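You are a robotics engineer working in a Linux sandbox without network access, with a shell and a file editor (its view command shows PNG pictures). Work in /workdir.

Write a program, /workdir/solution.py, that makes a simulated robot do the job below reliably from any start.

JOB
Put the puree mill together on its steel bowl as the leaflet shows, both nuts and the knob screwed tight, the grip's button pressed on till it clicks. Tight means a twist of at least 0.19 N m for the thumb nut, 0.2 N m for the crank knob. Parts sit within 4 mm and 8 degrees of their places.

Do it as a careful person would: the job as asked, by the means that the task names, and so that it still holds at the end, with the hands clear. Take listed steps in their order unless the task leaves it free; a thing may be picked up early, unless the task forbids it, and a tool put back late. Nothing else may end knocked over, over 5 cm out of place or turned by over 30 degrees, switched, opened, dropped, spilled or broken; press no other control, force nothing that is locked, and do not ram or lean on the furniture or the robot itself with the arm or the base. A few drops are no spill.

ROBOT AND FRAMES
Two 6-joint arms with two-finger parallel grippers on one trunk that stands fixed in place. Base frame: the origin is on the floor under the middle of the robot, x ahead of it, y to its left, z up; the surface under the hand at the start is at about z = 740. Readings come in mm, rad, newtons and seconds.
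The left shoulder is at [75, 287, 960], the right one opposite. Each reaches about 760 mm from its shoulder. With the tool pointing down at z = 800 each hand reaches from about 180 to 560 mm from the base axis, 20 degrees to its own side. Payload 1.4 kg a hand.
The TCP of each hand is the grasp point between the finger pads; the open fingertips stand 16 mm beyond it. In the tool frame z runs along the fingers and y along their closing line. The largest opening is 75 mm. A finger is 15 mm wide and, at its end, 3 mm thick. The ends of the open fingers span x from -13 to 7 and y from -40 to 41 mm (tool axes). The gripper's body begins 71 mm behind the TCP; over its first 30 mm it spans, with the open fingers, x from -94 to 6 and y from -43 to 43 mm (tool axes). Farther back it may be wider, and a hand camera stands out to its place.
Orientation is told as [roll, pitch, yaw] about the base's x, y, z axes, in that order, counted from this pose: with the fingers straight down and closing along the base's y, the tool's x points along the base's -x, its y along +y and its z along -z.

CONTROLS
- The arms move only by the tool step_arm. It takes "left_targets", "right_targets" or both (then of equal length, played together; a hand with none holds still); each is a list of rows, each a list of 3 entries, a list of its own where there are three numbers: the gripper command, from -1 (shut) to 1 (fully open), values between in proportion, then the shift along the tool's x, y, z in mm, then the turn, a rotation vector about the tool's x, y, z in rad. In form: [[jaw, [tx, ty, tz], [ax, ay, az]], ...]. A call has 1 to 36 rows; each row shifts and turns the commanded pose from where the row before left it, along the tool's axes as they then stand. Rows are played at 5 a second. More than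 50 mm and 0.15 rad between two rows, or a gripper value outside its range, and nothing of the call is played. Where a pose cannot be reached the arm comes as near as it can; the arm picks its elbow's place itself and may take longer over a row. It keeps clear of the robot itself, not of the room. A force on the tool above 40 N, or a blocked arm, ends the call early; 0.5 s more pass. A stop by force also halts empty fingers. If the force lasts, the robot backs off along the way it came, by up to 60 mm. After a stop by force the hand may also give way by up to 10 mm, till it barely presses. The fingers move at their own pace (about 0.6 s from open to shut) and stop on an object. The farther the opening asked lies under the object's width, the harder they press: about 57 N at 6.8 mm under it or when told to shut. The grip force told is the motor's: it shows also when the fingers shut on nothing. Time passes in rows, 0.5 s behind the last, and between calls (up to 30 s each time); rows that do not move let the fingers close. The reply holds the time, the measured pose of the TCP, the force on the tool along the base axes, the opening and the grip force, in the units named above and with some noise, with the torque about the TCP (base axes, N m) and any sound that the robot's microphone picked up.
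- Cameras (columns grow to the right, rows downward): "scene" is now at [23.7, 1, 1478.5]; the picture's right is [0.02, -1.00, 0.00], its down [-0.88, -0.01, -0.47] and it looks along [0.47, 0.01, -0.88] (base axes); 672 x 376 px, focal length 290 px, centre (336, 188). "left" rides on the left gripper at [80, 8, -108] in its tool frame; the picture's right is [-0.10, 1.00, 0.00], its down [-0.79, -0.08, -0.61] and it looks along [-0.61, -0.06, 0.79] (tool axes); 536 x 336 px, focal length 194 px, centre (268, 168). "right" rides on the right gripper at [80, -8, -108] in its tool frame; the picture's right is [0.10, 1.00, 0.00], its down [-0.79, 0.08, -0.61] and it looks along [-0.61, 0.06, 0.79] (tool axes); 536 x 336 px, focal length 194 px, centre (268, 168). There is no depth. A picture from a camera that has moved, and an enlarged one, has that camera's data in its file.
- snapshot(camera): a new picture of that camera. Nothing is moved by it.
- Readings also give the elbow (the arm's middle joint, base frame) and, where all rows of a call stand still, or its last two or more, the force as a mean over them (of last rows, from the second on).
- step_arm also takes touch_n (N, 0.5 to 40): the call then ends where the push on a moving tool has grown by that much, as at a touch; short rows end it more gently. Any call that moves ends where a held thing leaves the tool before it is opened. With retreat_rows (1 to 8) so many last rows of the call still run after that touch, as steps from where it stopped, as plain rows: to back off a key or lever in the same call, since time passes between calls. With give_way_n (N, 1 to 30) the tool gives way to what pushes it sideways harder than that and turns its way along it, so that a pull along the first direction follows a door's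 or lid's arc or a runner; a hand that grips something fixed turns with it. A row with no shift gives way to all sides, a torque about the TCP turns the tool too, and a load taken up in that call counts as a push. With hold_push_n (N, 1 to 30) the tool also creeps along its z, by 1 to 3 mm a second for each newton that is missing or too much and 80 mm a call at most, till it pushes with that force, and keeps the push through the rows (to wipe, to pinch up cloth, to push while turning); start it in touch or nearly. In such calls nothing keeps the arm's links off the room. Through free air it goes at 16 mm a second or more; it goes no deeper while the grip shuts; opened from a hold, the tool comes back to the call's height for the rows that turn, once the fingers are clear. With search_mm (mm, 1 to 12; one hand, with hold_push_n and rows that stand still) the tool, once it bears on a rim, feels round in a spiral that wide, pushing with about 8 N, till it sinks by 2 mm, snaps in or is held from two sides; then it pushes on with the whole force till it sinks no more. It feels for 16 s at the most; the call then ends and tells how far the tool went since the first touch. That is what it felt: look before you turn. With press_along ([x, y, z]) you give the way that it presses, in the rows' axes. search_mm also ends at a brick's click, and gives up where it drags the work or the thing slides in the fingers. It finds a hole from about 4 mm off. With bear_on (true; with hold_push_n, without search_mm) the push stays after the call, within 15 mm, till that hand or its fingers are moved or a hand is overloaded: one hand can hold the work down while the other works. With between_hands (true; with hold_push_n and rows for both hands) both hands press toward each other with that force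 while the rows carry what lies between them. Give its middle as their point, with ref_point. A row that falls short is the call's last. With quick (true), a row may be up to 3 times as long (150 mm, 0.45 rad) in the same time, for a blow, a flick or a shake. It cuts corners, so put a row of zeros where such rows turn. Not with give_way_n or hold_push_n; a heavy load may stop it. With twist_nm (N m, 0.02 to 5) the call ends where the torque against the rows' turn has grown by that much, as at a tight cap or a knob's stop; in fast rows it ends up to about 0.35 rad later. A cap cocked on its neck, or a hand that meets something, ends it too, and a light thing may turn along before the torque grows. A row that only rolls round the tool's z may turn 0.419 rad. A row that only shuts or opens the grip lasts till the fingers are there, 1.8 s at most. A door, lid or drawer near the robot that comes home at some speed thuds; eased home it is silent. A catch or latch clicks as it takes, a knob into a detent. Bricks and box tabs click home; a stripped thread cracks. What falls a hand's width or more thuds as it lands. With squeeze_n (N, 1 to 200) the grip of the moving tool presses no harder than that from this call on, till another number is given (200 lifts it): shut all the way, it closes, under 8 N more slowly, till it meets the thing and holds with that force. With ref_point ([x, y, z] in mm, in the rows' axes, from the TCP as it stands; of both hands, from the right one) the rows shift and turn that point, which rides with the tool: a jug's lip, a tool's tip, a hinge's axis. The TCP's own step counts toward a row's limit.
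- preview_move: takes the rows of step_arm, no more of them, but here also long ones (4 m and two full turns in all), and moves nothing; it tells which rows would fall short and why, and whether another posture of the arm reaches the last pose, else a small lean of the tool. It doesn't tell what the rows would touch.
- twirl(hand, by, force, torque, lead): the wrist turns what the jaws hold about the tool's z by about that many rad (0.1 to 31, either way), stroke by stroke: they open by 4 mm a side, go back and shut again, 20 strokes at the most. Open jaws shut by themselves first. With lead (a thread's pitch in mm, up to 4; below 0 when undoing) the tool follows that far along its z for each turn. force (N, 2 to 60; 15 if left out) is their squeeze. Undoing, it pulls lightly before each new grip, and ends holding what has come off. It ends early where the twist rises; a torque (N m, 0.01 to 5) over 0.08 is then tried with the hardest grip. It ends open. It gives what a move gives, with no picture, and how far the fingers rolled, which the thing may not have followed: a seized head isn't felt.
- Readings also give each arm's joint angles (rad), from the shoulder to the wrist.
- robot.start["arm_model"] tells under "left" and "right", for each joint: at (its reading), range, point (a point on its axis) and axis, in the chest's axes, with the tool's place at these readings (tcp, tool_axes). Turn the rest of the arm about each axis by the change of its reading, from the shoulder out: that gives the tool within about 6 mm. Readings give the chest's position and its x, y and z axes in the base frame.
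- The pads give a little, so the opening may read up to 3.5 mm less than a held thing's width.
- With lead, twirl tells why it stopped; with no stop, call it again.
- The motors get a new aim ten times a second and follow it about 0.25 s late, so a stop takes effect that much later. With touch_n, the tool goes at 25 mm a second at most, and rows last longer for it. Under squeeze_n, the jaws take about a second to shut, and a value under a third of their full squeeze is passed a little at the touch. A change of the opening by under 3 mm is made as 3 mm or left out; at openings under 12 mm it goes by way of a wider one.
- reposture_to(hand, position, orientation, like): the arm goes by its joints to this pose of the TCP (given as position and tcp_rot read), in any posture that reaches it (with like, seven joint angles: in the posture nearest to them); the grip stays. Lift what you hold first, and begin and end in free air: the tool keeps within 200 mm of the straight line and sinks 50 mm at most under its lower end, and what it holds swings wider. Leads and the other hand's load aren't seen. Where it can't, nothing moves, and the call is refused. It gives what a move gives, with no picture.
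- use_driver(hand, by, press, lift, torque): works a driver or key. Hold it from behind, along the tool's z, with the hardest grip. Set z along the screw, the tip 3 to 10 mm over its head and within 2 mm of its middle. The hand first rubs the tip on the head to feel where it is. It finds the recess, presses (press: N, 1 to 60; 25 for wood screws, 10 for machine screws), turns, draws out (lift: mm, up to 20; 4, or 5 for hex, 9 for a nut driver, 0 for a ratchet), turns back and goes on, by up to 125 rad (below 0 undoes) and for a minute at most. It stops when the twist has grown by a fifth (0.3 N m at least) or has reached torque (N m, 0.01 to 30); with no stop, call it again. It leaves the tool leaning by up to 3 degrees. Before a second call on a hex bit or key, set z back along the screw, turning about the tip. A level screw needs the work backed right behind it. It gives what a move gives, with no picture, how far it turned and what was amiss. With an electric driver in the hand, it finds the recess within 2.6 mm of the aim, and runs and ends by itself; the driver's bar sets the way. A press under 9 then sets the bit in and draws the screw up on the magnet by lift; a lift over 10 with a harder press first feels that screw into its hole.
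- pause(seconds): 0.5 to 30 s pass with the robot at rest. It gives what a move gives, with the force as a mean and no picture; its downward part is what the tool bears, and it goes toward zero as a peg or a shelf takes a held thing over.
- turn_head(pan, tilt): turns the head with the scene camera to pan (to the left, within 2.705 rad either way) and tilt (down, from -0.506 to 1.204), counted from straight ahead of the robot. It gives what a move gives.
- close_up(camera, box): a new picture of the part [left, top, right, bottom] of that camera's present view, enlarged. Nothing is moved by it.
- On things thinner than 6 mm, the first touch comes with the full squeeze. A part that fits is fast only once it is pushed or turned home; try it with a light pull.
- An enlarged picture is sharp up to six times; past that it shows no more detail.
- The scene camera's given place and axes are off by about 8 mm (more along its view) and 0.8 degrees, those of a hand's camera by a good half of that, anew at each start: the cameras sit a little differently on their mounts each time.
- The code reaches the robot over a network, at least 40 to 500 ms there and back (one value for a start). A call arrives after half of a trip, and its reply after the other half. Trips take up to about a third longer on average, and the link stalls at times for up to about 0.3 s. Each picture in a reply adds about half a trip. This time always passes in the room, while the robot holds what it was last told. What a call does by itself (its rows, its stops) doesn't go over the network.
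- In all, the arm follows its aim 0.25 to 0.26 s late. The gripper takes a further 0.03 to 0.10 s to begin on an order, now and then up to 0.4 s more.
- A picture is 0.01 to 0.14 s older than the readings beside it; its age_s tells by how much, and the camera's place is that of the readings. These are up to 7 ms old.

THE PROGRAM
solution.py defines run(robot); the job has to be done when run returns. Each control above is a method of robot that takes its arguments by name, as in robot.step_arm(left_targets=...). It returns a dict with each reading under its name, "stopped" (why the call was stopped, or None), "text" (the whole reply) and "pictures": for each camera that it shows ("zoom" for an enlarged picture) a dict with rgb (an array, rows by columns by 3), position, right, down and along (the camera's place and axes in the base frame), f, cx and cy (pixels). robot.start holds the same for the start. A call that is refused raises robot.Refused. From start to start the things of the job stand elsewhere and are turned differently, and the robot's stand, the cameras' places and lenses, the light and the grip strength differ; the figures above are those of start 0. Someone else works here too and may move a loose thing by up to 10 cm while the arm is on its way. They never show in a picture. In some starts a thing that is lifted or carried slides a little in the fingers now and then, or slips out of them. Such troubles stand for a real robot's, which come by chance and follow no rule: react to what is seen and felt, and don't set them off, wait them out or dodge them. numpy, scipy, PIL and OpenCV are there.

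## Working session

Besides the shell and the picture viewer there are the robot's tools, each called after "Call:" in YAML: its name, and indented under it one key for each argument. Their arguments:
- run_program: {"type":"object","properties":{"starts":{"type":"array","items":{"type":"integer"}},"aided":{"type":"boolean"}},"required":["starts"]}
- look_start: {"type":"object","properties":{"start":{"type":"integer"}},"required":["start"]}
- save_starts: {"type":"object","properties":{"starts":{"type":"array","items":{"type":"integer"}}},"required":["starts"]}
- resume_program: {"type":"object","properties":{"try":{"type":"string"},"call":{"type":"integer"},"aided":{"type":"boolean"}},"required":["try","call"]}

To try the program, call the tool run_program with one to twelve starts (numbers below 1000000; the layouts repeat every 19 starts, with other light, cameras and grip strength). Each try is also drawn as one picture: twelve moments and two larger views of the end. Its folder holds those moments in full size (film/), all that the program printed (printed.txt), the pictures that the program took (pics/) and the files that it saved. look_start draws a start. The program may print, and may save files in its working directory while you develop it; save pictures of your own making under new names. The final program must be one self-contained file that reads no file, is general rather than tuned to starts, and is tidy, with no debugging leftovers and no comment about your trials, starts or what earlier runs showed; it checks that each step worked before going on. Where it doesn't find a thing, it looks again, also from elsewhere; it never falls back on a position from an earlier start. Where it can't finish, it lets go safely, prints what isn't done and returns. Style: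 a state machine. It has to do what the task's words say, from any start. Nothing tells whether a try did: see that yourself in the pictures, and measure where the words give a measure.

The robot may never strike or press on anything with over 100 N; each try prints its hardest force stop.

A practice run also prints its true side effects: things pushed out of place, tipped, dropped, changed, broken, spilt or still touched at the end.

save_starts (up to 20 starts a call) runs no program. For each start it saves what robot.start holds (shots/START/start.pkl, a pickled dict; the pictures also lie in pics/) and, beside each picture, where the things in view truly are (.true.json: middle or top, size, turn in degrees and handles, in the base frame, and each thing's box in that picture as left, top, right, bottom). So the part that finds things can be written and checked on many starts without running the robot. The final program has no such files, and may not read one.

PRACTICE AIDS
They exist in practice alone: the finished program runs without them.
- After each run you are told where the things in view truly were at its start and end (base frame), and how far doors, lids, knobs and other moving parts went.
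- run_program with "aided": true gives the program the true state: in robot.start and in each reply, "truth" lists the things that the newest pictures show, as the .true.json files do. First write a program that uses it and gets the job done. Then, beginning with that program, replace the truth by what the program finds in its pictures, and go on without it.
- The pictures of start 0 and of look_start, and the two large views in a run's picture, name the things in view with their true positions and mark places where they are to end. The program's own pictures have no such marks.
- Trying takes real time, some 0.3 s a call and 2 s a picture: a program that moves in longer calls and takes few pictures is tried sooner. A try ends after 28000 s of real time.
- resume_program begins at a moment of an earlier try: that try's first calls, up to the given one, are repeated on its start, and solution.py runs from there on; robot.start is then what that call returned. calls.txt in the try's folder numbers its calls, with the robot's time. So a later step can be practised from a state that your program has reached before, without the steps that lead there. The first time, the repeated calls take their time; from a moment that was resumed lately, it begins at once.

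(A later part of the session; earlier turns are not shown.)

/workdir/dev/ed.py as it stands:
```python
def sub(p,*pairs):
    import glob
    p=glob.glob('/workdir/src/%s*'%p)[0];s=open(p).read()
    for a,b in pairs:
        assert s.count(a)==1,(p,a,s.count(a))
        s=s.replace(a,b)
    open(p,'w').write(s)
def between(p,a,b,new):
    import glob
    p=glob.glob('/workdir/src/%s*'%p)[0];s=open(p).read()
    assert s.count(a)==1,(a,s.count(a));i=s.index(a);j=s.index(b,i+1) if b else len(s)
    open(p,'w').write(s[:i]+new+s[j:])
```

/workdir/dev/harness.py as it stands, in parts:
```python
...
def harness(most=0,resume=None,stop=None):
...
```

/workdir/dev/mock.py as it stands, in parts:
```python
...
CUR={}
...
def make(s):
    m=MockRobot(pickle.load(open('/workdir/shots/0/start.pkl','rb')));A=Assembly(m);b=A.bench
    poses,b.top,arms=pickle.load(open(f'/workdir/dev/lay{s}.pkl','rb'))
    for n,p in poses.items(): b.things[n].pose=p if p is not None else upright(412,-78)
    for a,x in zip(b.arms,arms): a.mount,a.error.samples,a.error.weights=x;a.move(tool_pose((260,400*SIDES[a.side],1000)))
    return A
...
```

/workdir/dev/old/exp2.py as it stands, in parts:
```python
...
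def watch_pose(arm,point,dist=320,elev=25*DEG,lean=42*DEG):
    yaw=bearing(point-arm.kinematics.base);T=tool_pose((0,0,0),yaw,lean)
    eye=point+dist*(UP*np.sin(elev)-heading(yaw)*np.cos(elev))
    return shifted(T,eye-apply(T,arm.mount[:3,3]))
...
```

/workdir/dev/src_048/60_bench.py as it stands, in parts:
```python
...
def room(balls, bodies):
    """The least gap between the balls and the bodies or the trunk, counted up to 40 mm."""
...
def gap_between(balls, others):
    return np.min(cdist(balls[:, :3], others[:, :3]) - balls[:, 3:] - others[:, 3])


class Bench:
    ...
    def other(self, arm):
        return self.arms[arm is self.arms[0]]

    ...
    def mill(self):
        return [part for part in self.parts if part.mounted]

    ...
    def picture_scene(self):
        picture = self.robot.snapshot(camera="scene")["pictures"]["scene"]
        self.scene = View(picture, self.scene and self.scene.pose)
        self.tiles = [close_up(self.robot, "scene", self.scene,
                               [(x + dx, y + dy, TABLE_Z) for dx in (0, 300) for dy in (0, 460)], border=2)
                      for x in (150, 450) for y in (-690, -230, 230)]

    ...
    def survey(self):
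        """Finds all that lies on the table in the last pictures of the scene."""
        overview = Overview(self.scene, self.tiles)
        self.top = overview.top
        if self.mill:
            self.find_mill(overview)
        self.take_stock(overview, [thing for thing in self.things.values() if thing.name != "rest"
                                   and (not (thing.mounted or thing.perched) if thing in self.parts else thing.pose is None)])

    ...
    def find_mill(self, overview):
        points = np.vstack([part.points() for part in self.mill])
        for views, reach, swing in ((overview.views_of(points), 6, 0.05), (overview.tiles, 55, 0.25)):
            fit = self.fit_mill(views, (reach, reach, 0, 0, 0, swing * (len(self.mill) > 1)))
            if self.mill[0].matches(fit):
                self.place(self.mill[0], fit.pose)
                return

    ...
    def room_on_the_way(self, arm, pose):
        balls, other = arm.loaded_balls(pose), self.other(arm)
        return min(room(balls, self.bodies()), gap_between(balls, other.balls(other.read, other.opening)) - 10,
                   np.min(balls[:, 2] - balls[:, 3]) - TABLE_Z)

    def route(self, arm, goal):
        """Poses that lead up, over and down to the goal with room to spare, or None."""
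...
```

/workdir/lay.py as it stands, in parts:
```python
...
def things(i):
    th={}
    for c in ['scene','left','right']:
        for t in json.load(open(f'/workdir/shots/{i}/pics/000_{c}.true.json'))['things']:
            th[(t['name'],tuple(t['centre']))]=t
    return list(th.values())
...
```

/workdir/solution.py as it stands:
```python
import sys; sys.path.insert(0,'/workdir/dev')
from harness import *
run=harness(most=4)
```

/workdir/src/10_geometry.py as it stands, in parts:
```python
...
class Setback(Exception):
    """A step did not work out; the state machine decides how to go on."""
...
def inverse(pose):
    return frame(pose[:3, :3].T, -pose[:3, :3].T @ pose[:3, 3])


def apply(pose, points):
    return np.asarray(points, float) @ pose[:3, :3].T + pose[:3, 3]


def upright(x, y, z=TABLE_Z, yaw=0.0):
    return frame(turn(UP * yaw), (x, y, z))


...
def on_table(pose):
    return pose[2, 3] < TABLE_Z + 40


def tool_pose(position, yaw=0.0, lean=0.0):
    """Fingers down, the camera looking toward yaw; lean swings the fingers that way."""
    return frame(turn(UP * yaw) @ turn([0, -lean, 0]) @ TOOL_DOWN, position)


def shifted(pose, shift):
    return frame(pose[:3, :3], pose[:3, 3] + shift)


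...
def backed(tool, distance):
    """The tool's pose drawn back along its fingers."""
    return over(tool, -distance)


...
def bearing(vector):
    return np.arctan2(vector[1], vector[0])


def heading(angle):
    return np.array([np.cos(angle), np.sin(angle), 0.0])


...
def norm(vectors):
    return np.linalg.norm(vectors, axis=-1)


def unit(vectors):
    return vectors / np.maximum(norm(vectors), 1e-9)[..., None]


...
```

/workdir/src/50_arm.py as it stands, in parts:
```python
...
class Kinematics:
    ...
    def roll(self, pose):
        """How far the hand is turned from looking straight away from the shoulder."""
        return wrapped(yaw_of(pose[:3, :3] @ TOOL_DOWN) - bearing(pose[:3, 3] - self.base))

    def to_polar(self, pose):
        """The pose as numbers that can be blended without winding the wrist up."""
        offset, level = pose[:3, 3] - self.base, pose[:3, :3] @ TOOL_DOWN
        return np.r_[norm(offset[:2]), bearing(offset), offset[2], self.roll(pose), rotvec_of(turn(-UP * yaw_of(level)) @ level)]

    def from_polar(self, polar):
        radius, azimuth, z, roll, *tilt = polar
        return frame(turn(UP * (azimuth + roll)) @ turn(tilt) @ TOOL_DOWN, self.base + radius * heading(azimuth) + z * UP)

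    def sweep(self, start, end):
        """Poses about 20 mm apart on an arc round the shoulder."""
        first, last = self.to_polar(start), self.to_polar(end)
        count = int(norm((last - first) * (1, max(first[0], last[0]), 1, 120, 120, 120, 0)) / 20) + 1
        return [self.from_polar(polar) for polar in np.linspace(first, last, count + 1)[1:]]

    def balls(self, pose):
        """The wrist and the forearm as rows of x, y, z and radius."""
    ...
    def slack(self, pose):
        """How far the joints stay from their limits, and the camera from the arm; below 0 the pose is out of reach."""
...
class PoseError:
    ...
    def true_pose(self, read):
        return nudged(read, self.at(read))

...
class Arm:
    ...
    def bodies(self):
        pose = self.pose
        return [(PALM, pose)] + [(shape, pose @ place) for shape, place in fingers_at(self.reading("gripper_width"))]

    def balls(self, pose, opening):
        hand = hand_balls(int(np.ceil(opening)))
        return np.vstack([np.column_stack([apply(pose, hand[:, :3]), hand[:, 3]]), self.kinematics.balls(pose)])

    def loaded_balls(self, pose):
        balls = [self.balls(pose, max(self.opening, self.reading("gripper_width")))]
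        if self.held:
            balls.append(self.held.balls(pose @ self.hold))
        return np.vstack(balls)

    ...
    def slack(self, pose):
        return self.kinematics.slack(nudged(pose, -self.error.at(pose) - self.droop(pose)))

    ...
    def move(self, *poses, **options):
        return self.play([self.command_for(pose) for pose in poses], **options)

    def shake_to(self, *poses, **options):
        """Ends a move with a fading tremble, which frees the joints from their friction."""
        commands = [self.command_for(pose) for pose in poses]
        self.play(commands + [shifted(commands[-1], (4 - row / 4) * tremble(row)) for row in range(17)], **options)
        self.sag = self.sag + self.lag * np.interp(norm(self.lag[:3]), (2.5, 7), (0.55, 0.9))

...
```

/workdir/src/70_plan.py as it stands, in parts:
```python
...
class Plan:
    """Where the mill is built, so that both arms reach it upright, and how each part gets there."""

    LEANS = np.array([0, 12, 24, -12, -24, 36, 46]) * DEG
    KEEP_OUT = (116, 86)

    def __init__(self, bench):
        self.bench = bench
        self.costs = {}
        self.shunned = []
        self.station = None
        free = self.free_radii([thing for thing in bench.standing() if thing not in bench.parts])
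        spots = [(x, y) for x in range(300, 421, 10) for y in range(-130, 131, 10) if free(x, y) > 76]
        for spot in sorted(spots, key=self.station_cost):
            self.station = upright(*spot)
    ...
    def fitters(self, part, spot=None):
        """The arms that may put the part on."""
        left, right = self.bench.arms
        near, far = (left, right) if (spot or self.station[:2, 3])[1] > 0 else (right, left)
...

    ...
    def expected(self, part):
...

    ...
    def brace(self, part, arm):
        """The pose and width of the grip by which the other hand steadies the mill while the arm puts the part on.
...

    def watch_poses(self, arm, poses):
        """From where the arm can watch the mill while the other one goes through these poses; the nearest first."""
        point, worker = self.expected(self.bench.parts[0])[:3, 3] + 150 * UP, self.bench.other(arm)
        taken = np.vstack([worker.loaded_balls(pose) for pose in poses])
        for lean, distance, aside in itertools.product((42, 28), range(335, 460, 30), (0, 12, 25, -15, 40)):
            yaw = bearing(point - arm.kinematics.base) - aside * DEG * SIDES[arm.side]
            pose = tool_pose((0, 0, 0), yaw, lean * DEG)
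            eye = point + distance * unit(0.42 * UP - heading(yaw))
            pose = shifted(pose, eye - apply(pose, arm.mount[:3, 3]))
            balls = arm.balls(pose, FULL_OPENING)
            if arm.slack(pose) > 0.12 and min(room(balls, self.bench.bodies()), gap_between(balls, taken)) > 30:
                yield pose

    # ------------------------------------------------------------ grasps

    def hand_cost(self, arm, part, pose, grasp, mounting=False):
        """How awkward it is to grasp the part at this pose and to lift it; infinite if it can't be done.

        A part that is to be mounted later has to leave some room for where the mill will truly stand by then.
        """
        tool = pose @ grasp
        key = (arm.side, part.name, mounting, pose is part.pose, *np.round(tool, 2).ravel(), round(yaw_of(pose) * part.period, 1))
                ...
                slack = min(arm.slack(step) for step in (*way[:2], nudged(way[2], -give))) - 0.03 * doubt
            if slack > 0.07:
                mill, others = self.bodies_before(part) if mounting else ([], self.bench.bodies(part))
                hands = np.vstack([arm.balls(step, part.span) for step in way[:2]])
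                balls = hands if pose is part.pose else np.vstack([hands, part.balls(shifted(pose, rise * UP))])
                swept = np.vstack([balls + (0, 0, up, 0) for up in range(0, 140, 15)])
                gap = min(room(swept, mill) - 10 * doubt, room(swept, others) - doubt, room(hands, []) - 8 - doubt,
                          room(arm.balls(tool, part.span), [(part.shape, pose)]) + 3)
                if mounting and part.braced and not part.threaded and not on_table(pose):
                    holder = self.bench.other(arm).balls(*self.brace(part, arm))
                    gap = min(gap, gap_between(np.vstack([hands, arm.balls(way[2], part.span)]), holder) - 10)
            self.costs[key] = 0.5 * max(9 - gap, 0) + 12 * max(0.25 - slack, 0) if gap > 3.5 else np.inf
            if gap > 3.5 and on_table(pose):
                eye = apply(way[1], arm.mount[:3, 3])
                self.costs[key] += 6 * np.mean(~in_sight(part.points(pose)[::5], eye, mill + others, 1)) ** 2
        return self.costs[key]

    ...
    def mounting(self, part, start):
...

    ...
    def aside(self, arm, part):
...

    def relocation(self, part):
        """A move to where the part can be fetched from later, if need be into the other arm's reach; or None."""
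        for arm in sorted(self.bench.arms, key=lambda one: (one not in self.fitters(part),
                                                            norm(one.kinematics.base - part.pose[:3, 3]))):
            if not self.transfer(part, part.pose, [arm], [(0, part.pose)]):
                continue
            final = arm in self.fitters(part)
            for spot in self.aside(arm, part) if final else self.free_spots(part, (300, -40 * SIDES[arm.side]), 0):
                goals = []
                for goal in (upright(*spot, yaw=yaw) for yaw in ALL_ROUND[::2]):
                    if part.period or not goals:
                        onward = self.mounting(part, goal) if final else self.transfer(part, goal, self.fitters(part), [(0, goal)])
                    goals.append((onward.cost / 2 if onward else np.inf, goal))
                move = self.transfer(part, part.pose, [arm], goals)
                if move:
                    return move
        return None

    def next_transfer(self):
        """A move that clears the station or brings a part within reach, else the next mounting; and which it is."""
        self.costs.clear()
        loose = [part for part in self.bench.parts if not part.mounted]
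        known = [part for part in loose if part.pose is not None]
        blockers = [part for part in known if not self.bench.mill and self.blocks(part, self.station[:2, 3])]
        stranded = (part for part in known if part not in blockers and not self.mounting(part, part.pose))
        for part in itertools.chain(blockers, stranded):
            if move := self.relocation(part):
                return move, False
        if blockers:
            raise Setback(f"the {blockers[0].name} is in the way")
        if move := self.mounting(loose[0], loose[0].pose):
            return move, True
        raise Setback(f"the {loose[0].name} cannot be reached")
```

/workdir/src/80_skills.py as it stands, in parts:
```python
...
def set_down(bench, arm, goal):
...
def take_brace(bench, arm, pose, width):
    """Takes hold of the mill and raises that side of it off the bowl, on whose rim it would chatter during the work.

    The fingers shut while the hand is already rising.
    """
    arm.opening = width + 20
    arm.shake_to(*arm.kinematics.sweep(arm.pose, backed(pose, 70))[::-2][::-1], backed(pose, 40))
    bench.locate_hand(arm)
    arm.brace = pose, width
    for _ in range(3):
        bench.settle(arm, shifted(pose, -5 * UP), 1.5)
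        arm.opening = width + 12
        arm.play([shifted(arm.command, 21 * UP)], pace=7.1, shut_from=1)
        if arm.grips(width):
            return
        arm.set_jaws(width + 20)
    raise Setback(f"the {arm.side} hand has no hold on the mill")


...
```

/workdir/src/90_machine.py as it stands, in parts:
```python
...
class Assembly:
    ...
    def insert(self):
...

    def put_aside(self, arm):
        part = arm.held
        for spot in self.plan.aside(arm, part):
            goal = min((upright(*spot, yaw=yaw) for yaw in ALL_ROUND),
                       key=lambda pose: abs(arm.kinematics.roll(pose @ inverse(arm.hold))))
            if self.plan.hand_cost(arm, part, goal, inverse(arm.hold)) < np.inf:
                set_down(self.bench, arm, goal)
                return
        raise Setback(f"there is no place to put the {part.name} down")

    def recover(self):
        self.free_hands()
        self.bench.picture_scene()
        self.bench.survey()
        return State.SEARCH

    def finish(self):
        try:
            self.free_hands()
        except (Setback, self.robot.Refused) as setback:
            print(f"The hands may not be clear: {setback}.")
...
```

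```bash
cd /workdir/dev; cat > e1.py <<'E'
from ed import *
sub('90',('''        self.bench.picture_scene()
        self.bench.survey()
        return State.SEARCH

    def finish''','''        self.bench.picture_scene()
        self.bench.survey()
        bowl = self.bench.things["bowl"]
        if self.plan and bowl.pose is not None and norm((bowl.pose - self.plan.station)[:2, 3]) < 12:
            bowl.mounted = True
        return State.SEARCH

    def finish'''))
sub('60',('''        if self.mill:
            self.find_mill(overview)
''','''        if len(self.mill) > 1:
            self.find_mill(overview)
        else:
            self.things["bowl"].mounted = False
'''),('swing * (len(self.mill) > 1))','swing)'))
E
python3 e1.py; GAP=1 python3 mock.py 32 > a.txt 2>&1 & GAP=1 python3 mock.py 25; wait; cat a.txt
```

```text
25 cpu42 t1073 [340. -30.] L:lnut>440,300 L:crank>395,390 R:knob>395,-285 L:button>440,240 R:paddle(c19 l-12 r2.0,-1.8) {'paddler1': 3, 'knobr1': -1}
32 cpu43 t1079 [340. -70.] R:spring>380,-330 R:rnut>440,-345 R:paddle>530,-375 R:button>305,45 L:button>395,300 {'springl0': 8, 'knobr1': -1}
```

```bash
cd /workdir/dev; cat > mocks.sh <<'E'
cd /workdir/dev; export GAP=1; python3 mock.py 20 21 22 23 24 25 26 27 28 29 > a.txt 2>&1 & python3 mock.py 30 31 32 33 34 35 36 37 38 > b.txt 2>&1; wait; cat a.txt b.txt | sed -E 's/ [LR]:[a-z]+>[-0-9,]+( |$)/. /g; s/ [LR]:[a-z]+>[-0-9,]+( |$)/. /g; s/ cpu[0-9]+//' | tr -d "'"
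E
sh mocks.sh
```

```text
20 t1078 [320. -50.]. R:grip>365,-330. R:rnut>455,-270. R:paddle(c13 l-12 r2.0,-1.3) {springl0: 8, knobr1: 0}
21 t1112 [330.  10.]. L:collar>410,315.. L:knob>395,375(c9 l46 r0.6,-0.2) R:paddle(c9 l12 r1.5,-0.9) {knobl1: -1}
22 t1160 [340. -30.]. R:grip>440,-300. L:crank>500,330.. R:paddle(c16 l-12 r2.0,-1.5) {springl0: 8, knobr1: -1}
23 t1182 [340. -30.]. R:collar>440,-285. L:lnut>395,285. R:button>305,45. {springl0: 7, knobr1: -1}
24 t1056 [330.  40.]. L:knob>410,300. {paddler1: 7, springr0: 7, knobl1: 0}
25 t1073 [340. -30.]. L:crank>395,390.. R:paddle(c19 l-12 r2.0,-1.8) {paddler1: 3, knobr1: -1}
26 t1142 [330.  30.]. R:spring>410,-345. R:rnut>380,-255. R:paddle(c11 l0 r1.7,-1.2) {knobl1: 0}
27 t256 [350. -80.]. L:lnut>395,270. R:rnut>365,-270.. Setback: the idle hand has no place to watch from. Setback: there is no place to put the hopper down. The hands may not be clear: there is no place to put the hopper down. Not done: hopper, disc, paddle, spring, collar, bar, left nut, right n 
28 t1163 [350. -70.].. R:spring>350,-270(c9 l46 r0.8,0.7). R:button>320,45.. R:crank(c8 l12 r1.8,-0.6) {knobr1: -1}
29 t1103 [320. -10.]. L:lnut>395,315(c14 l46 r-1.4,0.5).. R:spring(c11 l-12 r0.6,-1.3) {knobr1: -1}
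30 t1104 [330.  20.]. L:knob>380,375. L:lnut>410,420. {knobl1: -1}
31 t1139 [330. -30.]. R:spring>365,-345. L:collar>335,285(c8 l-12 r0.5,-1.8). L:button>365,240(c8 l-12 r1.1,-1.9) {springl0: 8, knobr1: -1}
32 t1079 [340. -70.]. R:rnut>440,-345. R:button>305,45. {springl0: 8, knobr1: -1}
33 t1118 [340.  20.]. L:collar>350,345. L:knob>320,300. {paddler1: 7, knobl1: -1}
34 t1090 [350. -80.]. L:bar>410,390.. R:crank(c9 l0 r-0.4,-1.4) {knobr1: 0}
35 t1114 [340.   0.]. L:button>335,285.. L:spring(c10 l0 r1.7,-2.0) {springl1: 2, knobr1: -1}
36 t1139 [330.  10.]. L:bar>425,525.. L:knob>395,300(c11 l-12 r1.9,-2.1) {paddler1: 7, collarl0: 7, knobl1: -1}
37 t1120 [350. -30.]. R:disc>395,-405. R:knob>380,-255. {knobr1: -1}
38 t1096 [320.  30.]. R:rnut>440,-315.. L:bar(c8 l12 r-1.9,-1.2) {collarl0: -7, knobl1: -1}
```

```bash
cd /workdir/dev; cat > t1.py <<'E'
import os;os.environ['GAP']='1'
import mock
from mock import *
import traceback
def W(s,h):
    A=CUR.get('A')
    if not A or not A.move: return
    L,R=[a.balls(a.error.true_pose(s.T[a.side]),max(s.r[a.side+'_gripper_width'],a.brace[1] if a.brace else 28)) for a in A.bench.arms]
    D=cdist(L[:,:3],R[:,:3])-L[:,3:]-R[:,3];i,j=np.unravel_index(D.argmin(),D.shape)
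    if D.min()<5 and A.move.part.name!='knob': print(A.move.part.name,A.move.arm.side,h,round(D.min()),i-len(L),j-len(R),L[i],R[j],[f.name for f in traceback.extract_stack()[2:-3]])
mock.WATCH=W
A=make(int(sys.argv[1]));CUR.update(A=A,gaps={});A.run(State.CHOOSE)
E
python3 t1.py 38 | awk 'NR%4==1' | head -12 > a.txt & python3 t1.py 35 | awk 'NR%4==1'| head -5; wait; cat a.txt
```

```text
spring left left 2 -1 -96 [ 330.    -60.86 1026.15   45.  ] [354.46 -83.72 986.82   4.25] ['insert', 'wd', 'work_down', 'circle']
spring left left 5 -1 -96 [ 331.92  -58.91 1029.21   45.  ] [354.46 -83.72 986.82   4.25] ['release', 'let_go', 'set_jaws']
collar right left 0 -94 -1 [ 278.74  122.13 1078.9     4.25] [ 307.69   90.01 1101.48   45.  ] ['brace', 'take_brace', 'shake_to']
collar right left -7 -52 -1 [ 288.94  109.45 1068.43    5.  ] [ 307.69   90.01 1101.48   45.  ] ['brace', 'take_brace', 'shake_to']
```

```bash
cd /workdir/dev; cat > e1.py <<'E'
from ed import *
sub('80',('''    arm.shake_to(*arm.kinematics.sweep(arm.pose, backed(pose, 70))[::-2][::-1], backed(pose, 40))
''','''    way = bench.route(arm, backed(pose, 70)) or arm.kinematics.sweep(arm.pose, backed(pose, 70))
    arm.shake_to(*way, backed(pose, 40))
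'''))
sub('70',('''        for lean, distance, aside in itertools.product((42, 28), range(335, 460, 30), (0, 12, 25, -15, 40)):''',
'''        for gap, lean, distance, aside in itertools.product((30, 18), (42, 28), range(335, 460, 30), (0, 12, 25, -15, 40)):'''),
('gap_between(balls, taken)) > 30:','gap_between(balls, taken)) > gap:'),
('''    KEEP_OUT = (116, 86)
''','''    KEEP_OUT = (116, 86)
    AWKWARD = 7.0
'''),
('''    def relocation(self, part):
        """A move to where the part can be fetched from later, if need be into the other arm's reach; or None."""
''','''    def relocation(self, part, worst=np.inf):
        """A move to where the part can be fetched from later, if need be into the other arm's reach; or None."""
'''),
('''            final = arm in self.fitters(part)
''','''            final = arm in self.fitters(part)
'''),
('goals.append((onward.cost / 2 if onward else np.inf, goal))','goals.append((onward.cost / 2 if onward and onward.cost < worst else np.inf, goal))'),
('''        if move := self.mounting(loose[0], loose[0].pose):
            return move, True
        raise Setback(f"the {loose[0].name} cannot be reached")
''','''        part = loose[0]
        if not (move := self.mounting(part, part.pose)):
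            raise Setback(f"the {part.name} cannot be reached")
        if move.cost > self.AWKWARD and not part.perched:
            detour = self.relocation(part, self.AWKWARD - 2)
            if detour and detour.cost < move.cost - 2:
                return detour, False
        return move, True
'''))
sub('90',('''        for spot in self.plan.aside(arm, part):
            goal = min((upright(*spot, yaw=yaw) for yaw in ALL_ROUND),
                       key=lambda pose: abs(arm.kinematics.roll(pose @ inverse(arm.hold))))
            if self.plan.hand_cost(arm, part, goal, inverse(arm.hold)) < np.inf:
                set_down(self.bench, arm, goal)
                return
        raise Setback(f"there is no place to put the {part.name} down")
''','''        goals = (min((upright(*spot, yaw=yaw) for yaw in ALL_ROUND),
                     key=lambda pose: abs(arm.kinematics.roll(pose @ inverse(arm.hold)))) for spot in self.plan.aside(arm, part))
        free = (goal for goal in goals if self.plan.hand_cost(arm, part, goal, inverse(arm.hold)) < np.inf)
        set_down(self.bench, arm, next(free, part.pose))
'''),('''    def put_aside(self, arm):
''','''    def put_aside(self, arm):
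        """Sets the held part down on a free spot, or else where it was taken from."""
'''))
E
python3 e1.py; export GAP=1; python3 mock.py 27 38 22 > a.txt 2>&1 & python3 mock.py 25 35 36; wait; cat a.txt
```

```text
25 cpu48 t1101 [340. -30.] L:lnut>440,300 L:crank>395,390 R:knob>395,-285 L:button>440,240 R:paddle>440,-195 {'knobr1': -1}
35 cpu54 t1135 [340.   0.] R:crank>395,-300 L:button>335,285 R:disc>380,-405 R:rnut>395,-240 L:spring>455,270 {'knobr1': -1}
36 cpu73 t1150 [330.  10.] R:collar>395,-300 L:bar>425,525 L:rnut>305,-45 R:rnut>425,-345 L:knob>395,300(c11 l-12 r1.9,-2.1) {'paddler1': 7, 'knobl1': -1}
27 cpu42 t1143 [350. -80.] L:bar>410,330 L:lnut>395,270 R:knob>410,-300 R:rnut>365,-270 R:button>305,30 L:button>440,270 {'knobr1': 0}
38 cpu68 t1124 [320.  30.] R:spring>395,-300 R:rnut>440,-315 R:knob>290,45 L:knob>365,300 L:bar>500,330 {'collarl0': -7, 'knobl1': -1}
22 cpu122 t1195 [340. -30.] R:rnut>395,-300 R:grip>440,-300 L:lnut>395,300 L:crank>500,330 R:button>320,45 L:button>440,300 R:paddle>500,-225 {'springl0': 7, 'knobr1': -1}
```

```bash
cd /workdir/dev; cat > t1.py <<'E'
import mock
from mock import *
_tb=mill.take_brace
def tb(b,arm,pose,width):
    k=arm.kinematics;o=b.other(arm);r=[]
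    arm.opening=width+20
    print(o.held.name,k.to_polar(arm.pose)[:4],k.to_polar(backed(pose,70))[:4],'route',b.route(arm,backed(pose,70)) is not None,end=' ')
    for via in (backed(pose,70),backed(pose,110),backed(pose,150)):
        P=k.sweep(arm.pose,via)+k.sweep(via,backed(pose,40))
        print((round(min(b.room_on_the_way(arm,p) for p in P)),round(float(min(arm.slack(p) for p in P)),2)),end=' ')
    print();_tb(b,arm,pose,width)
mill.take_brace=tb
A=make(int(sys.argv[1]));A.run(State.CHOOSE)
E
python3 t1.py 38 > a.txt & python3 t1.py 32; wait; cat a.txt
```

```text
paddle [278.79  -0.94 990.54   0.01] [333.06  -0.71 904.55  -0.67] route True (31, 0.62) (31, 0.64) (31, 0.64) 
spring [279.49  -0.95 995.41   0.02] [333.06  -0.71 904.55  -0.67] route True (28, 0.62) (28, 0.64) (28, 0.64) 
collar [279.52  -0.95 995.85   0.02] [333.06  -0.71 904.55  -0.67] route True (31, 0.62) (31, 0.64) (31, 0.64) 
bar [184.19   0.54 996.89   0.35] [318.02   0.25 904.55   1.51] route True (31, 0.02) (31, -0.11) (31, -0.22) 
left nut [184.21   0.54 996.88   0.35] [318.81   0.28 915.91   1.48] route True (31, 0.26) (31, 0.16) (31, -0.03) 
right nut [279.48  -0.95 995.9    0.02] [340.97  -0.73 915.91  -0.65] route True (31, 0.78) (31, 0.81) (31, 0.73) 
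knob [279.52  -0.95 995.86   0.03] [362.56  -0.78 897.08  -0.61] route True (17, 0.42) (17, 0.39) (17, 0.4) 
button [184.21   0.54 996.84   0.35] [318.02   0.25 904.55   1.51] route True (31, 0.02) (31, -0.11) (31, -0.22) 
paddle [203.05  -0.85 990.25   0.05] [331.77  -0.38 904.55  -1.51] route False (11, -0.0) (24, -0.13) (31, -0.24) 
spring [208.45  -0.85 994.36   0.05] [331.77  -0.38 904.55  -1.51] route False (19, -0.0) (30, -0.13) (31, -0.24) 
collar [223.05  -1.04 994.49   0.5 ] [331.77  -0.38 904.55  -1.51] route False (-31, -0.0) (-35, -0.13) (-38, -0.24) 
bar [241.45   0.91 992.43  -0.01] [280.01   0.71 904.55   0.54] route True (31, 0.42) (31, 0.38) (31, 0.37) 
left nut [241.48   0.91 992.38  -0.01] [288.65   0.73 915.91   0.52] route True (31, 0.49) (31, 0.49) (31, 0.49) 
right nut [208.73  -0.85 994.57   0.05] [332.56  -0.41 915.91  -1.48] route True (24, 0.19) (28, 0.13) (31, -0.05) 
knob [241.43   0.91 992.43  -0.01] [312.09   0.77 897.08   0.48] route True (17, 0.2) (17, 0.18) (17, 0.19) 
button [208.69  -0.85 994.54   0.05] [331.77  -0.38 904.55  -1.51] route False (31, -0.0) (31, -0.13) (31, -0.24) 
```

```bash
cd /workdir/dev; cat > e1.py <<'E'
from ed import *
sub('80',('''    way = bench.route(arm, backed(pose, 70)) or arm.kinematics.sweep(arm.pose, backed(pose, 70))
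    arm.shake_to(*way, backed(pose, 40))
''','''    gate = backed(pose, 70 if arm.slack(backed(pose, 70)) > 0.08 else 40)
    arm.shake_to(*(bench.route(arm, gate) or arm.kinematics.sweep(arm.pose, gate)), backed(pose, 40))
'''))
E
python3 e1.py; export GAP=1; python3 mock.py 38 > a.txt 2>&1 & python3 mock.py 32; wait; cat a.txt; cd ..; cat > solution.py <<'E'
import sys; sys.path.insert(0,'/workdir/dev')
from harness import *
run=harness(most=9)
E
```

```text
32 cpu41 t1079 [340. -70.] R:spring>380,-330 R:rnut>440,-345 R:paddle>530,-375 R:button>305,45 L:button>395,300 {'springl0': 8, 'knobr1': -1}
38 cpu65 t1128 [320.  30.] R:spring>395,-300 R:rnut>440,-315 R:knob>290,45 L:knob>365,300 L:bar>500,330 {'collarl0': -13, 'knobl1': -1}
```

```bash
cd /workdir/dev; cat > t1.py <<'E'
import mock
from mock import *
_tb=mill.take_brace
def tb(b,arm,pose,width):
    k=arm.kinematics;o=b.other(arm);r=[]
    arm.opening=width+20
    print(o.held.name,k.to_polar(arm.pose)[:4],o.kinematics.to_polar(o.pose),round(b.room_on_the_way(arm,arm.pose)),end=' ')
    a,g=k.to_polar(arm.pose),k.to_polar(backed(pose,70))
    for m in ((0,0,0,0,0,0,0),(0,1,0,0,0,0,0),(0,1,0.5,0,0,0,0),(0,1,1,0,1,1,1)):
        via=k.from_polar(a+(g-a)*m)
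        P=k.sweep(arm.pose,via)+k.sweep(via,backed(pose,70))+k.sweep(backed(pose,70),backed(pose,40))
        print((round(min(b.room_on_the_way(arm,p) for p in P)),round(float(min(arm.slack(p) for p in P)),2)),end=' ')
    print();_tb(b,arm,pose,width)
    if o.held.name=='bar': sys.exit()
mill.take_brace=tb
A=make(int(sys.argv[1]));A.run(State.CHOOSE)
E
python3 t1.py 38 > a.txt & python3 t1.py 32; wait; cat a.txt
```

```text
paddle [278.79  -0.94 990.54   0.01] [361.2    0.68 955.66   1.08  -0.01  -0.42  -0.  ] 40 (31, 0.62) (31, 0.62) (31, 0.58) (23, 0.29) 
spring [279.49  -0.95 995.41   0.02] [362.05   0.69 936.57  -0.24  -0.     0.     0.  ] 40 (28, 0.62) (28, 0.62) (28, 0.58) (23, 0.29) 
collar [279.52  -0.95 995.85   0.02] [362.31   0.69 935.16  -0.5   -0.     0.    -0.  ] 40 (31, 0.62) (31, 0.62) (31, 0.58) (23, 0.29) 
bar [184.19   0.54 996.89   0.35] [436.63  -0.89 934.59  -0.5    0.    -0.21  -0.  ] 40 (31, 0.02) (31, 0.02) (31, -0.01) (-4, -0.07) 
paddle [203.05  -0.85 990.25   0.05] [417.63   0.9  956.23   0.36  -0.    -0.43  -0.  ] 40 (11, -0.0) (31, -0.0) (-13, -0.26) (-16, -0.36) 
spring [208.44  -0.85 994.36   0.05] [415.99   0.9  937.55   0.35   0.    -0.42  -0.  ] 40 (19, -0.0) (31, -0.0) (-8, -0.22) (-11, -0.29) 
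collar [223.04  -1.04 994.53   0.5 ] [420.     0.9  935.2    1.92   0.     0.    -0.  ] 23 (-31, -0.0) (-34, -0.0) (-22, -0.0) (-8, -0.0) 
bar [241.45   0.91 992.43  -0.01] [361.55  -0.73 934.31  -1.16   0.    -0.21  -0.  ] 40 (31, 0.42) (31, 0.42) (24, 0.21) (22, 0.13) 
```

```bash
cd /workdir/dev; cat > e1.py <<'E'
from ed import *
between('70','    def watch_poses','    # ------------------------------------------------------------ grasps','''    def watch_pose(self, arm, lean=42, distance=365, aside=0):
        point = self.expected(self.bench.parts[0])[:3, 3] + 150 * UP
        yaw = bearing(point - arm.kinematics.base) - aside * DEG * SIDES[arm.side]
        pose = tool_pose((0, 0, 0), yaw, lean * DEG)
        return shifted(pose, point + distance * unit(0.42 * UP - heading(yaw)) - apply(pose, arm.mount[:3, 3]))

    def watch_poses(self, arm, poses):
        """From where the arm can watch the mill while the other one goes through these poses; the nearest first."""
        taken = np.vstack([self.bench.other(arm).loaded_balls(pose) for pose in poses])
        for gap, *stance in itertools.product((30, 18), (42, 28), range(335, 460, 30), (0, 12, 25, -15, 40)):
            pose = self.watch_pose(arm, *stance)
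            balls = arm.balls(pose, FULL_OPENING)
            if arm.slack(pose) > 0.12 and min(room(balls, self.bench.bodies()), gap_between(balls, taken)) > gap:
                yield pose

    def bracing_balls(self, part, arm):
        """The room that the other arm takes on its way from watching to steadying the mill."""
        holder, (brace, width) = self.bench.other(arm), self.brace(part, arm)
        way = holder.kinematics.sweep(self.watch_pose(holder), backed(brace, 70))
        return np.vstack([holder.balls(pose, width) for pose in (*way[::3], brace)])

''')
sub('70',('''                    holder = self.bench.other(arm).balls(*self.brace(part, arm))
                    gap = min(gap, gap_between(np.vstack([hands, arm.balls(way[2], part.span)]), holder) - 10)
''','''                    hands = np.vstack([hands, arm.balls(way[2], part.span)])
                    gap = min(gap, gap_between(hands, self.bracing_balls(part, arm)) - 10)
'''),('if mounting and part.braced and not part.threaded and not on_table(pose):','if gap > 3.5 and mounting and part.braced and not part.threaded and not on_table(pose):'))
E
python3 e1.py; sh mocks.sh
```

```text
Still running in the background as job /tmp/bash_jobs.1000/3ad04c5344d3 (pid 11186).
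```

```bash
cat /tmp/bash_jobs.1000/3ad04c5344d3/stdout /tmp/bash_jobs.1000/3ad04c5344d3/stderr; cd /workdir/dev; grep -ho "cpu[0-9]*" a.txt b.txt | tr '\n' ' '
```

```text
20 t1113 [320. -50.]. R:grip>365,-330. R:rnut>455,-270.. {springl0: 8, knobr1: 0}
21 t1145 [330.  10.]. L:collar>410,315.. L:knob>395,375(c9 l46 r0.6,-0.2). {knobl1: -1}
22 t1194 [340. -30.]. R:grip>440,-300. L:crank>500,330. L:button>440,300. {springl0: 7, knobr1: -1}
23 t1182 [340. -30.]. R:collar>440,-285. L:lnut>395,285. R:button>305,45. {springl0: 7, knobr1: -1}
24 t1057 [330.  40.]. L:knob>410,300. {springr0: 8, knobl1: 0}
25 t1101 [340. -30.]. L:crank>395,390. L:button>440,240. {knobr1: -1}
26 t1165 [330.  30.]. R:spring>410,-345. R:rnut>380,-255.. {knobl1: 0}
27 t1143 [350. -80.]. L:lnut>395,270. R:rnut>365,-270.. {knobr1: 0}
28 t1186 [350. -70.].. R:spring>350,-270(c9 l46 r0.8,0.7). R:button>320,45. L:lnut>440,300. {knobr1: -1}
29 t1136 [320. -10.]. L:lnut>395,315(c14 l46 r-1.4,0.5). L:button>380,270. {knobr1: -1}
30 t1106 [330.  20.]. L:knob>380,375. L:lnut>410,420. {knobl1: -1}
31 t1127 [330. -30.]. R:spring>365,-345. L:collar>335,285(c9 l-12 r0.5,-1.8). L:button>365,240(c8 l-12 r1.1,-1.9) {springl0: 7, knobr1: -1}
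32 t1079 [340. -70.]. R:rnut>440,-345. R:button>305,45. {springl0: 8, knobr1: -1}
33 t1140 [340.  20.]. L:collar>350,345. L:knob>320,300.. {knobl1: -1}
34 t1105 [350. -80.]. L:bar>410,390. L:button>395,300. {knobr1: -1}
35 t1129 [340.   0.]. L:button>335,285. R:rnut>395,-240. {knobr1: -1}
36 t1164 [330.  10.]. L:bar>425,525.. L:knob>395,300(c11 l-12 r1.9,-2.1). {knobl1: -1}
37 t1126 [350. -30.]. R:disc>395,-405. R:knob>380,-255. {knobr1: -1}
38 t1120 [320.  30.]. R:rnut>440,-315. L:knob>365,300. {knobl1: -1}
cpu54 cpu68 cpu127 cpu53 cpu51 cpu56 cpu68 cpu47 cpu53 cpu51 cpu63 cpu61 cpu46 cpu70 cpu38 cpu59 cpu90 cpu61 cpu69 
```

Call:
run_program:
  starts: [105,106,107,108]
  aided: true

```text
start 105: the program ran to its end; ended at 111 s after 55 calls; force stops 0; side effects: mill nut0 is still touched; picture: runs/049_start105/film.png
truly, at the start (base frame, mm): mill bowl middle [366.0, -78.0, 777.0], turned 15.0 degrees; mill hopper middle [458.0, 196.0, 782.0], turned -105.0 degrees; sieve disc middle [600.0, -425.0, 757.0], turned -70.0 degrees; mill paddle middle [350.0, -556.0, 788.0], turned 170.0 degrees; mill spring middle [226.0, -282.0, 747.0], turned -11.0 degrees; thrust collar middle [559.0, -143.0, 743.0], turned -48.0 degrees; cross bar middle [293.0, 125.0, 757.0], turned -84.0 degrees; mill crank middle [445.0, -289.0, 767.0], turned 34.0 degrees; wooden grip middle [390.0, -399.0, 757.0], turned 83.0 degrees; thumb nut middle [235.0, -154.0, 747.0], turned -121.0 degrees; thumb nut middle [288.0, -197.0, 747.0], turned 168.0 degrees; crank knob middle [336.0, -340.0, 747.0], turned 156.0 degrees; grip button middle [219.0, -340.0, 747.0], turned -30.0 degrees; bar rest middle [293.0, 125.0, 747.0], turned -84.0 degrees
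truly, at the end (base frame, mm): mill bowl middle [366.0, -78.0, 777.0], turned 15.0 degrees; mill hopper middle [458.0, 196.0, 782.0], turned -105.0 degrees; sieve disc middle [600.0, -425.0, 757.0], turned -70.0 degrees; mill paddle middle [350.0, -556.0, 788.0], turned 170.0 degrees; mill spring middle [226.0, -282.0, 747.0], turned -11.0 degrees; thrust collar middle [559.0, -143.0, 743.0], turned -48.0 degrees; cross bar middle [333.0, 373.0, 743.0], turned 30.0 degrees; mill crank middle [445.0, -289.0, 767.0], turned 34.0 degrees; wooden grip middle [390.0, -399.0, 757.0], turned 83.0 degrees; thumb nut middle [234.0, -150.0, 768.0], turned -121.0 degrees; thumb nut middle [288.0, -197.0, 747.0], turned 168.0 degrees; grip button middle [219.0, -340.0, 747.0], turned -30.0 degrees; bar rest middle [293.0, 125.0, 747.0], turned -84.0 degrees
[55 t111] Setback: the right arm cannot get out of the way.
[55 t111] Setback: the right arm cannot get out of the way.
[55 t111] Setback: the right arm cannot get out of the way.
[55 t111] Setback: the right arm cannot get out of the way.
[55 t111] Setback: the right arm cannot get out of the way.
[55 t111] Setback: the right arm cannot get out of the way.
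[55 t111] Setback: the right arm cannot get out of the way.
[55 t111] Setback: the right arm cannot get out of the way.
[55 t111] Setback: the right arm cannot get out of the way.
[55 t111] Setback: the right arm cannot get out of the way.
end call 55 t111 mounted 0 cpu 67

start 106: the program ran to its end; ended at 1866 s after 1032 calls; force stops 0; side effects: none; picture: runs/049_start106/film.png
truly, at the start (base frame, mm): mill bowl middle [495.0, 4.0, 777.0], turned 169.0 degrees; mill hopper middle [470.0, 288.0, 782.0], turned 111.0 degrees; sieve disc middle [512.0, -176.0, 757.0], turned 77.0 degrees; mill paddle middle [545.0, -333.0, 788.0], turned -108.0 degrees; mill spring middle [312.0, -243.0, 747.0], turned -119.0 degrees; thrust collar middle [209.0, 110.0, 743.0], turned 157.0 degrees; cross bar middle [310.0, 270.0, 757.0], turned -97.0 degrees; mill crank middle [249.0, -102.0, 767.0], turned 176.0 degrees; wooden grip middle [227.0, 8.0, 757.0], turned -43.0 degrees; thumb nut middle [261.0, 111.0, 747.0], turned 96.0 degrees; thumb nut middle [339.0, -85.0, 747.0], turned -111.0 degrees; crank knob middle [337.0, -1.0, 747.0], turned -151.0 degrees; grip button middle [358.0, -159.0, 747.0], turned -147.0 degrees; bar rest middle [310.0, 270.0, 747.0], turned -97.0 degrees; leaflet middle [718.0, -11.0, 873.0], turned -86.0 degrees
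truly, at the end (base frame, mm): mill bowl middle [320.0, 12.0, 777.0], turned 161.0 degrees; mill hopper middle [320.0, 12.0, 842.0], turned 68.0 degrees; sieve disc middle [320.0, 13.0, 820.0], turned 147.0 degrees; mill paddle middle [320.0, 12.0, 854.0], turned -28.0 degrees; mill spring middle [320.0, 13.0, 852.0], turned -106.0 degrees; thrust collar middle [320.0, 13.0, 862.0], turned 94.0 degrees; cross bar middle [320.0, 12.0, 869.0], turned 68.0 degrees; mill crank middle [311.0, -10.0, 905.0], turned -113.0 degrees; wooden grip middle [301.0, -33.0, 907.0], turned -139.0 degrees; thumb nut middle [353.0, 92.0, 879.0], turned -112.0 degrees; thumb nut middle [288.0, -67.0, 879.0], turned 2.0 degrees; crank knob middle [320.0, 12.0, 897.0], turned -75.0 degrees; grip button middle [300.0, -34.0, 931.0], turned -88.0 degrees; bar rest middle [310.0, 270.0, 747.0], turned -97.0 degrees
[46 t83] Setback: the knob is not seen where it was.
[215 t486] Setback: the hopper does not go on.
[565 t1124] The left nut is tightened with 0.40 N m.
[673 t1318] The right nut is tightened with 0.40 N m.
[915 t1668] The knob is tightened with 0.34 N m.
[1011 t1833] The button clicked.
[1032 t1866] The mill is assembled.
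end call 1032 t1866 mounted 13 cpu 266

start 107: the program ran to its end; ended at 2126 s after 1186 calls; force stops 0; side effects: none; picture: runs/049_start107/film.png
truly, at the start (base frame, mm): mill bowl middle [457.0, 54.0, 777.0], turned -82.0 degrees; mill hopper middle [454.0, 325.0, 782.0], turned -100.0 degrees; sieve disc middle [350.0, -148.0, 757.0], turned -82.0 degrees; mill paddle middle [611.0, -285.0, 788.0], turned 168.0 degrees; mill spring middle [342.0, -18.0, 747.0], turned 28.0 degrees; thrust collar middle [204.0, 249.0, 743.0], turned 11.0 degrees; cross bar middle [298.0, 190.0, 757.0], turned -70.0 degrees; mill crank middle [308.0, -278.0, 767.0], turned 133.0 degrees; wooden grip middle [541.0, -130.0, 757.0], turned -83.0 degrees; thumb nut middle [526.0, 176.0, 747.0], turned 97.0 degrees; thumb nut middle [211.0, 159.0, 747.0], turned -54.0 degrees; crank knob middle [273.0, 52.0, 747.0], turned -75.0 degrees; grip button middle [205.0, -136.0, 747.0], turned 96.0 degrees; bar rest middle [298.0, 190.0, 747.0], turned -70.0 degrees
truly, at the end (base frame, mm): mill bowl middle [317.0, -26.0, 777.0], turned -73.0 degrees; mill hopper middle [318.0, -27.0, 842.0], turned 109.0 degrees; sieve disc middle [317.0, -28.0, 820.0], turned -11.0 degrees; mill paddle middle [317.0, -27.0, 854.0], turned -162.0 degrees; cross bar middle [318.0, -27.0, 869.0], turned -72.0 degrees; mill crank middle [308.0, -5.0, 905.0], turned 113.0 degrees; wooden grip middle [297.0, 19.0, 907.0], turned -11.0 degrees; thumb nut middle [290.0, 55.0, 879.0], turned 144.0 degrees; thumb nut middle [345.0, -108.0, 879.0], turned 48.0 degrees; crank knob middle [317.0, -27.0, 897.0], turned 123.0 degrees; grip button middle [298.0, 19.0,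 931.0], turned -87.0 degrees
[136 t296] Setback: the left arm stopped: stopped in row 5 (left hand): the held thing left the tool; the commanded pose is now the measured one.
[245 t514] Setback: the hopper is not seen where it was.
[286 t602] Setback: the hopper is not seen where it was.
[468 t946] Setback: the hopper is not seen where it was.
[649 t1302] The left nut is tightened with 0.47 N m.
[757 t1484] The right nut is tightened with 0.52 N m.
[1031 t1842] The knob is tightened with 0.31 N m.
[1167 t2095] The button clicked.
[1186 t2126] The mill is assembled.
end call 1186 t2126 mounted 13 cpu 222

start 108: the program ran to its end; ended at 1919 s after 955 calls; force stops 0; side effects: none; picture: runs/049_start108/film.png
truly, at the start (base frame, mm): mill bowl middle [586.0, -82.0, 777.0], turned -174.0 degrees; mill hopper middle [594.0, 151.0, 782.0], turned 9.0 degrees; sieve disc middle [507.0, -234.0, 757.0], turned -175.0 degrees; mill paddle middle [631.0, -472.0, 788.0], turned 90.0 degrees; mill spring middle [417.0, -73.0, 747.0], turned -80.0 degrees; thrust collar middle [470.0, -106.0, 743.0], turned -106.0 degrees; cross bar middle [394.0, 139.0, 757.0], turned -95.0 degrees; mill crank middle [328.0, -380.0, 767.0], turned -10.0 degrees; wooden grip middle [481.0, -465.0, 757.0], turned 172.0 degrees; thumb nut middle [350.0, -84.0, 747.0], turned 103.0 degrees; thumb nut middle [322.0, 135.0, 747.0], turned 126.0 degrees; crank knob middle [360.0, -271.0, 747.0], turned 105.0 degrees; grip button middle [418.0, -291.0, 747.0], turned 66.0 degrees; bar rest middle [394.0, 139.0, 747.0], turned -95.0 degrees
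truly, at the end (base frame, mm): mill bowl middle [324.0, -59.0, 777.0], turned -164.0 degrees; mill hopper middle [324.0, -60.0, 842.0], turned -75.0 degrees; sieve disc middle [323.0, -60.0, 820.0], turned -132.0 degrees; mill paddle middle [323.0, -60.0, 854.0], turned -172.0 degrees; cross bar middle [323.0, -60.0, 869.0], turned -75.0 degrees; mill crank middle [318.0, -37.0, 905.0], turned 103.0 degrees; wooden grip middle [311.0, -11.0, 907.0], turned -50.0 degrees; thumb nut middle [346.0, -143.0, 879.0], turned 177.0 degrees; thumb nut middle [303.0, 23.0, 879.0], turned -155.0 degrees; crank knob middle [323.0, -60.0, 897.0], turned -9.0 degrees; grip button middle [312.0, -11.0, 931.0], turned 36.0 degrees
[91 t205] Setback: the button is not seen where it was.
[491 t1069] The left nut is tightened with 0.40 N m.
[598 t1287] The right nut is tightened with 0.36 N m.
[850 t1714] The knob is tightened with 0.43 N m.
[937 t1887] The button clicked.
[955 t1919] The mill is assembled.
end call 955 t1919 mounted 13 cpu 150
```

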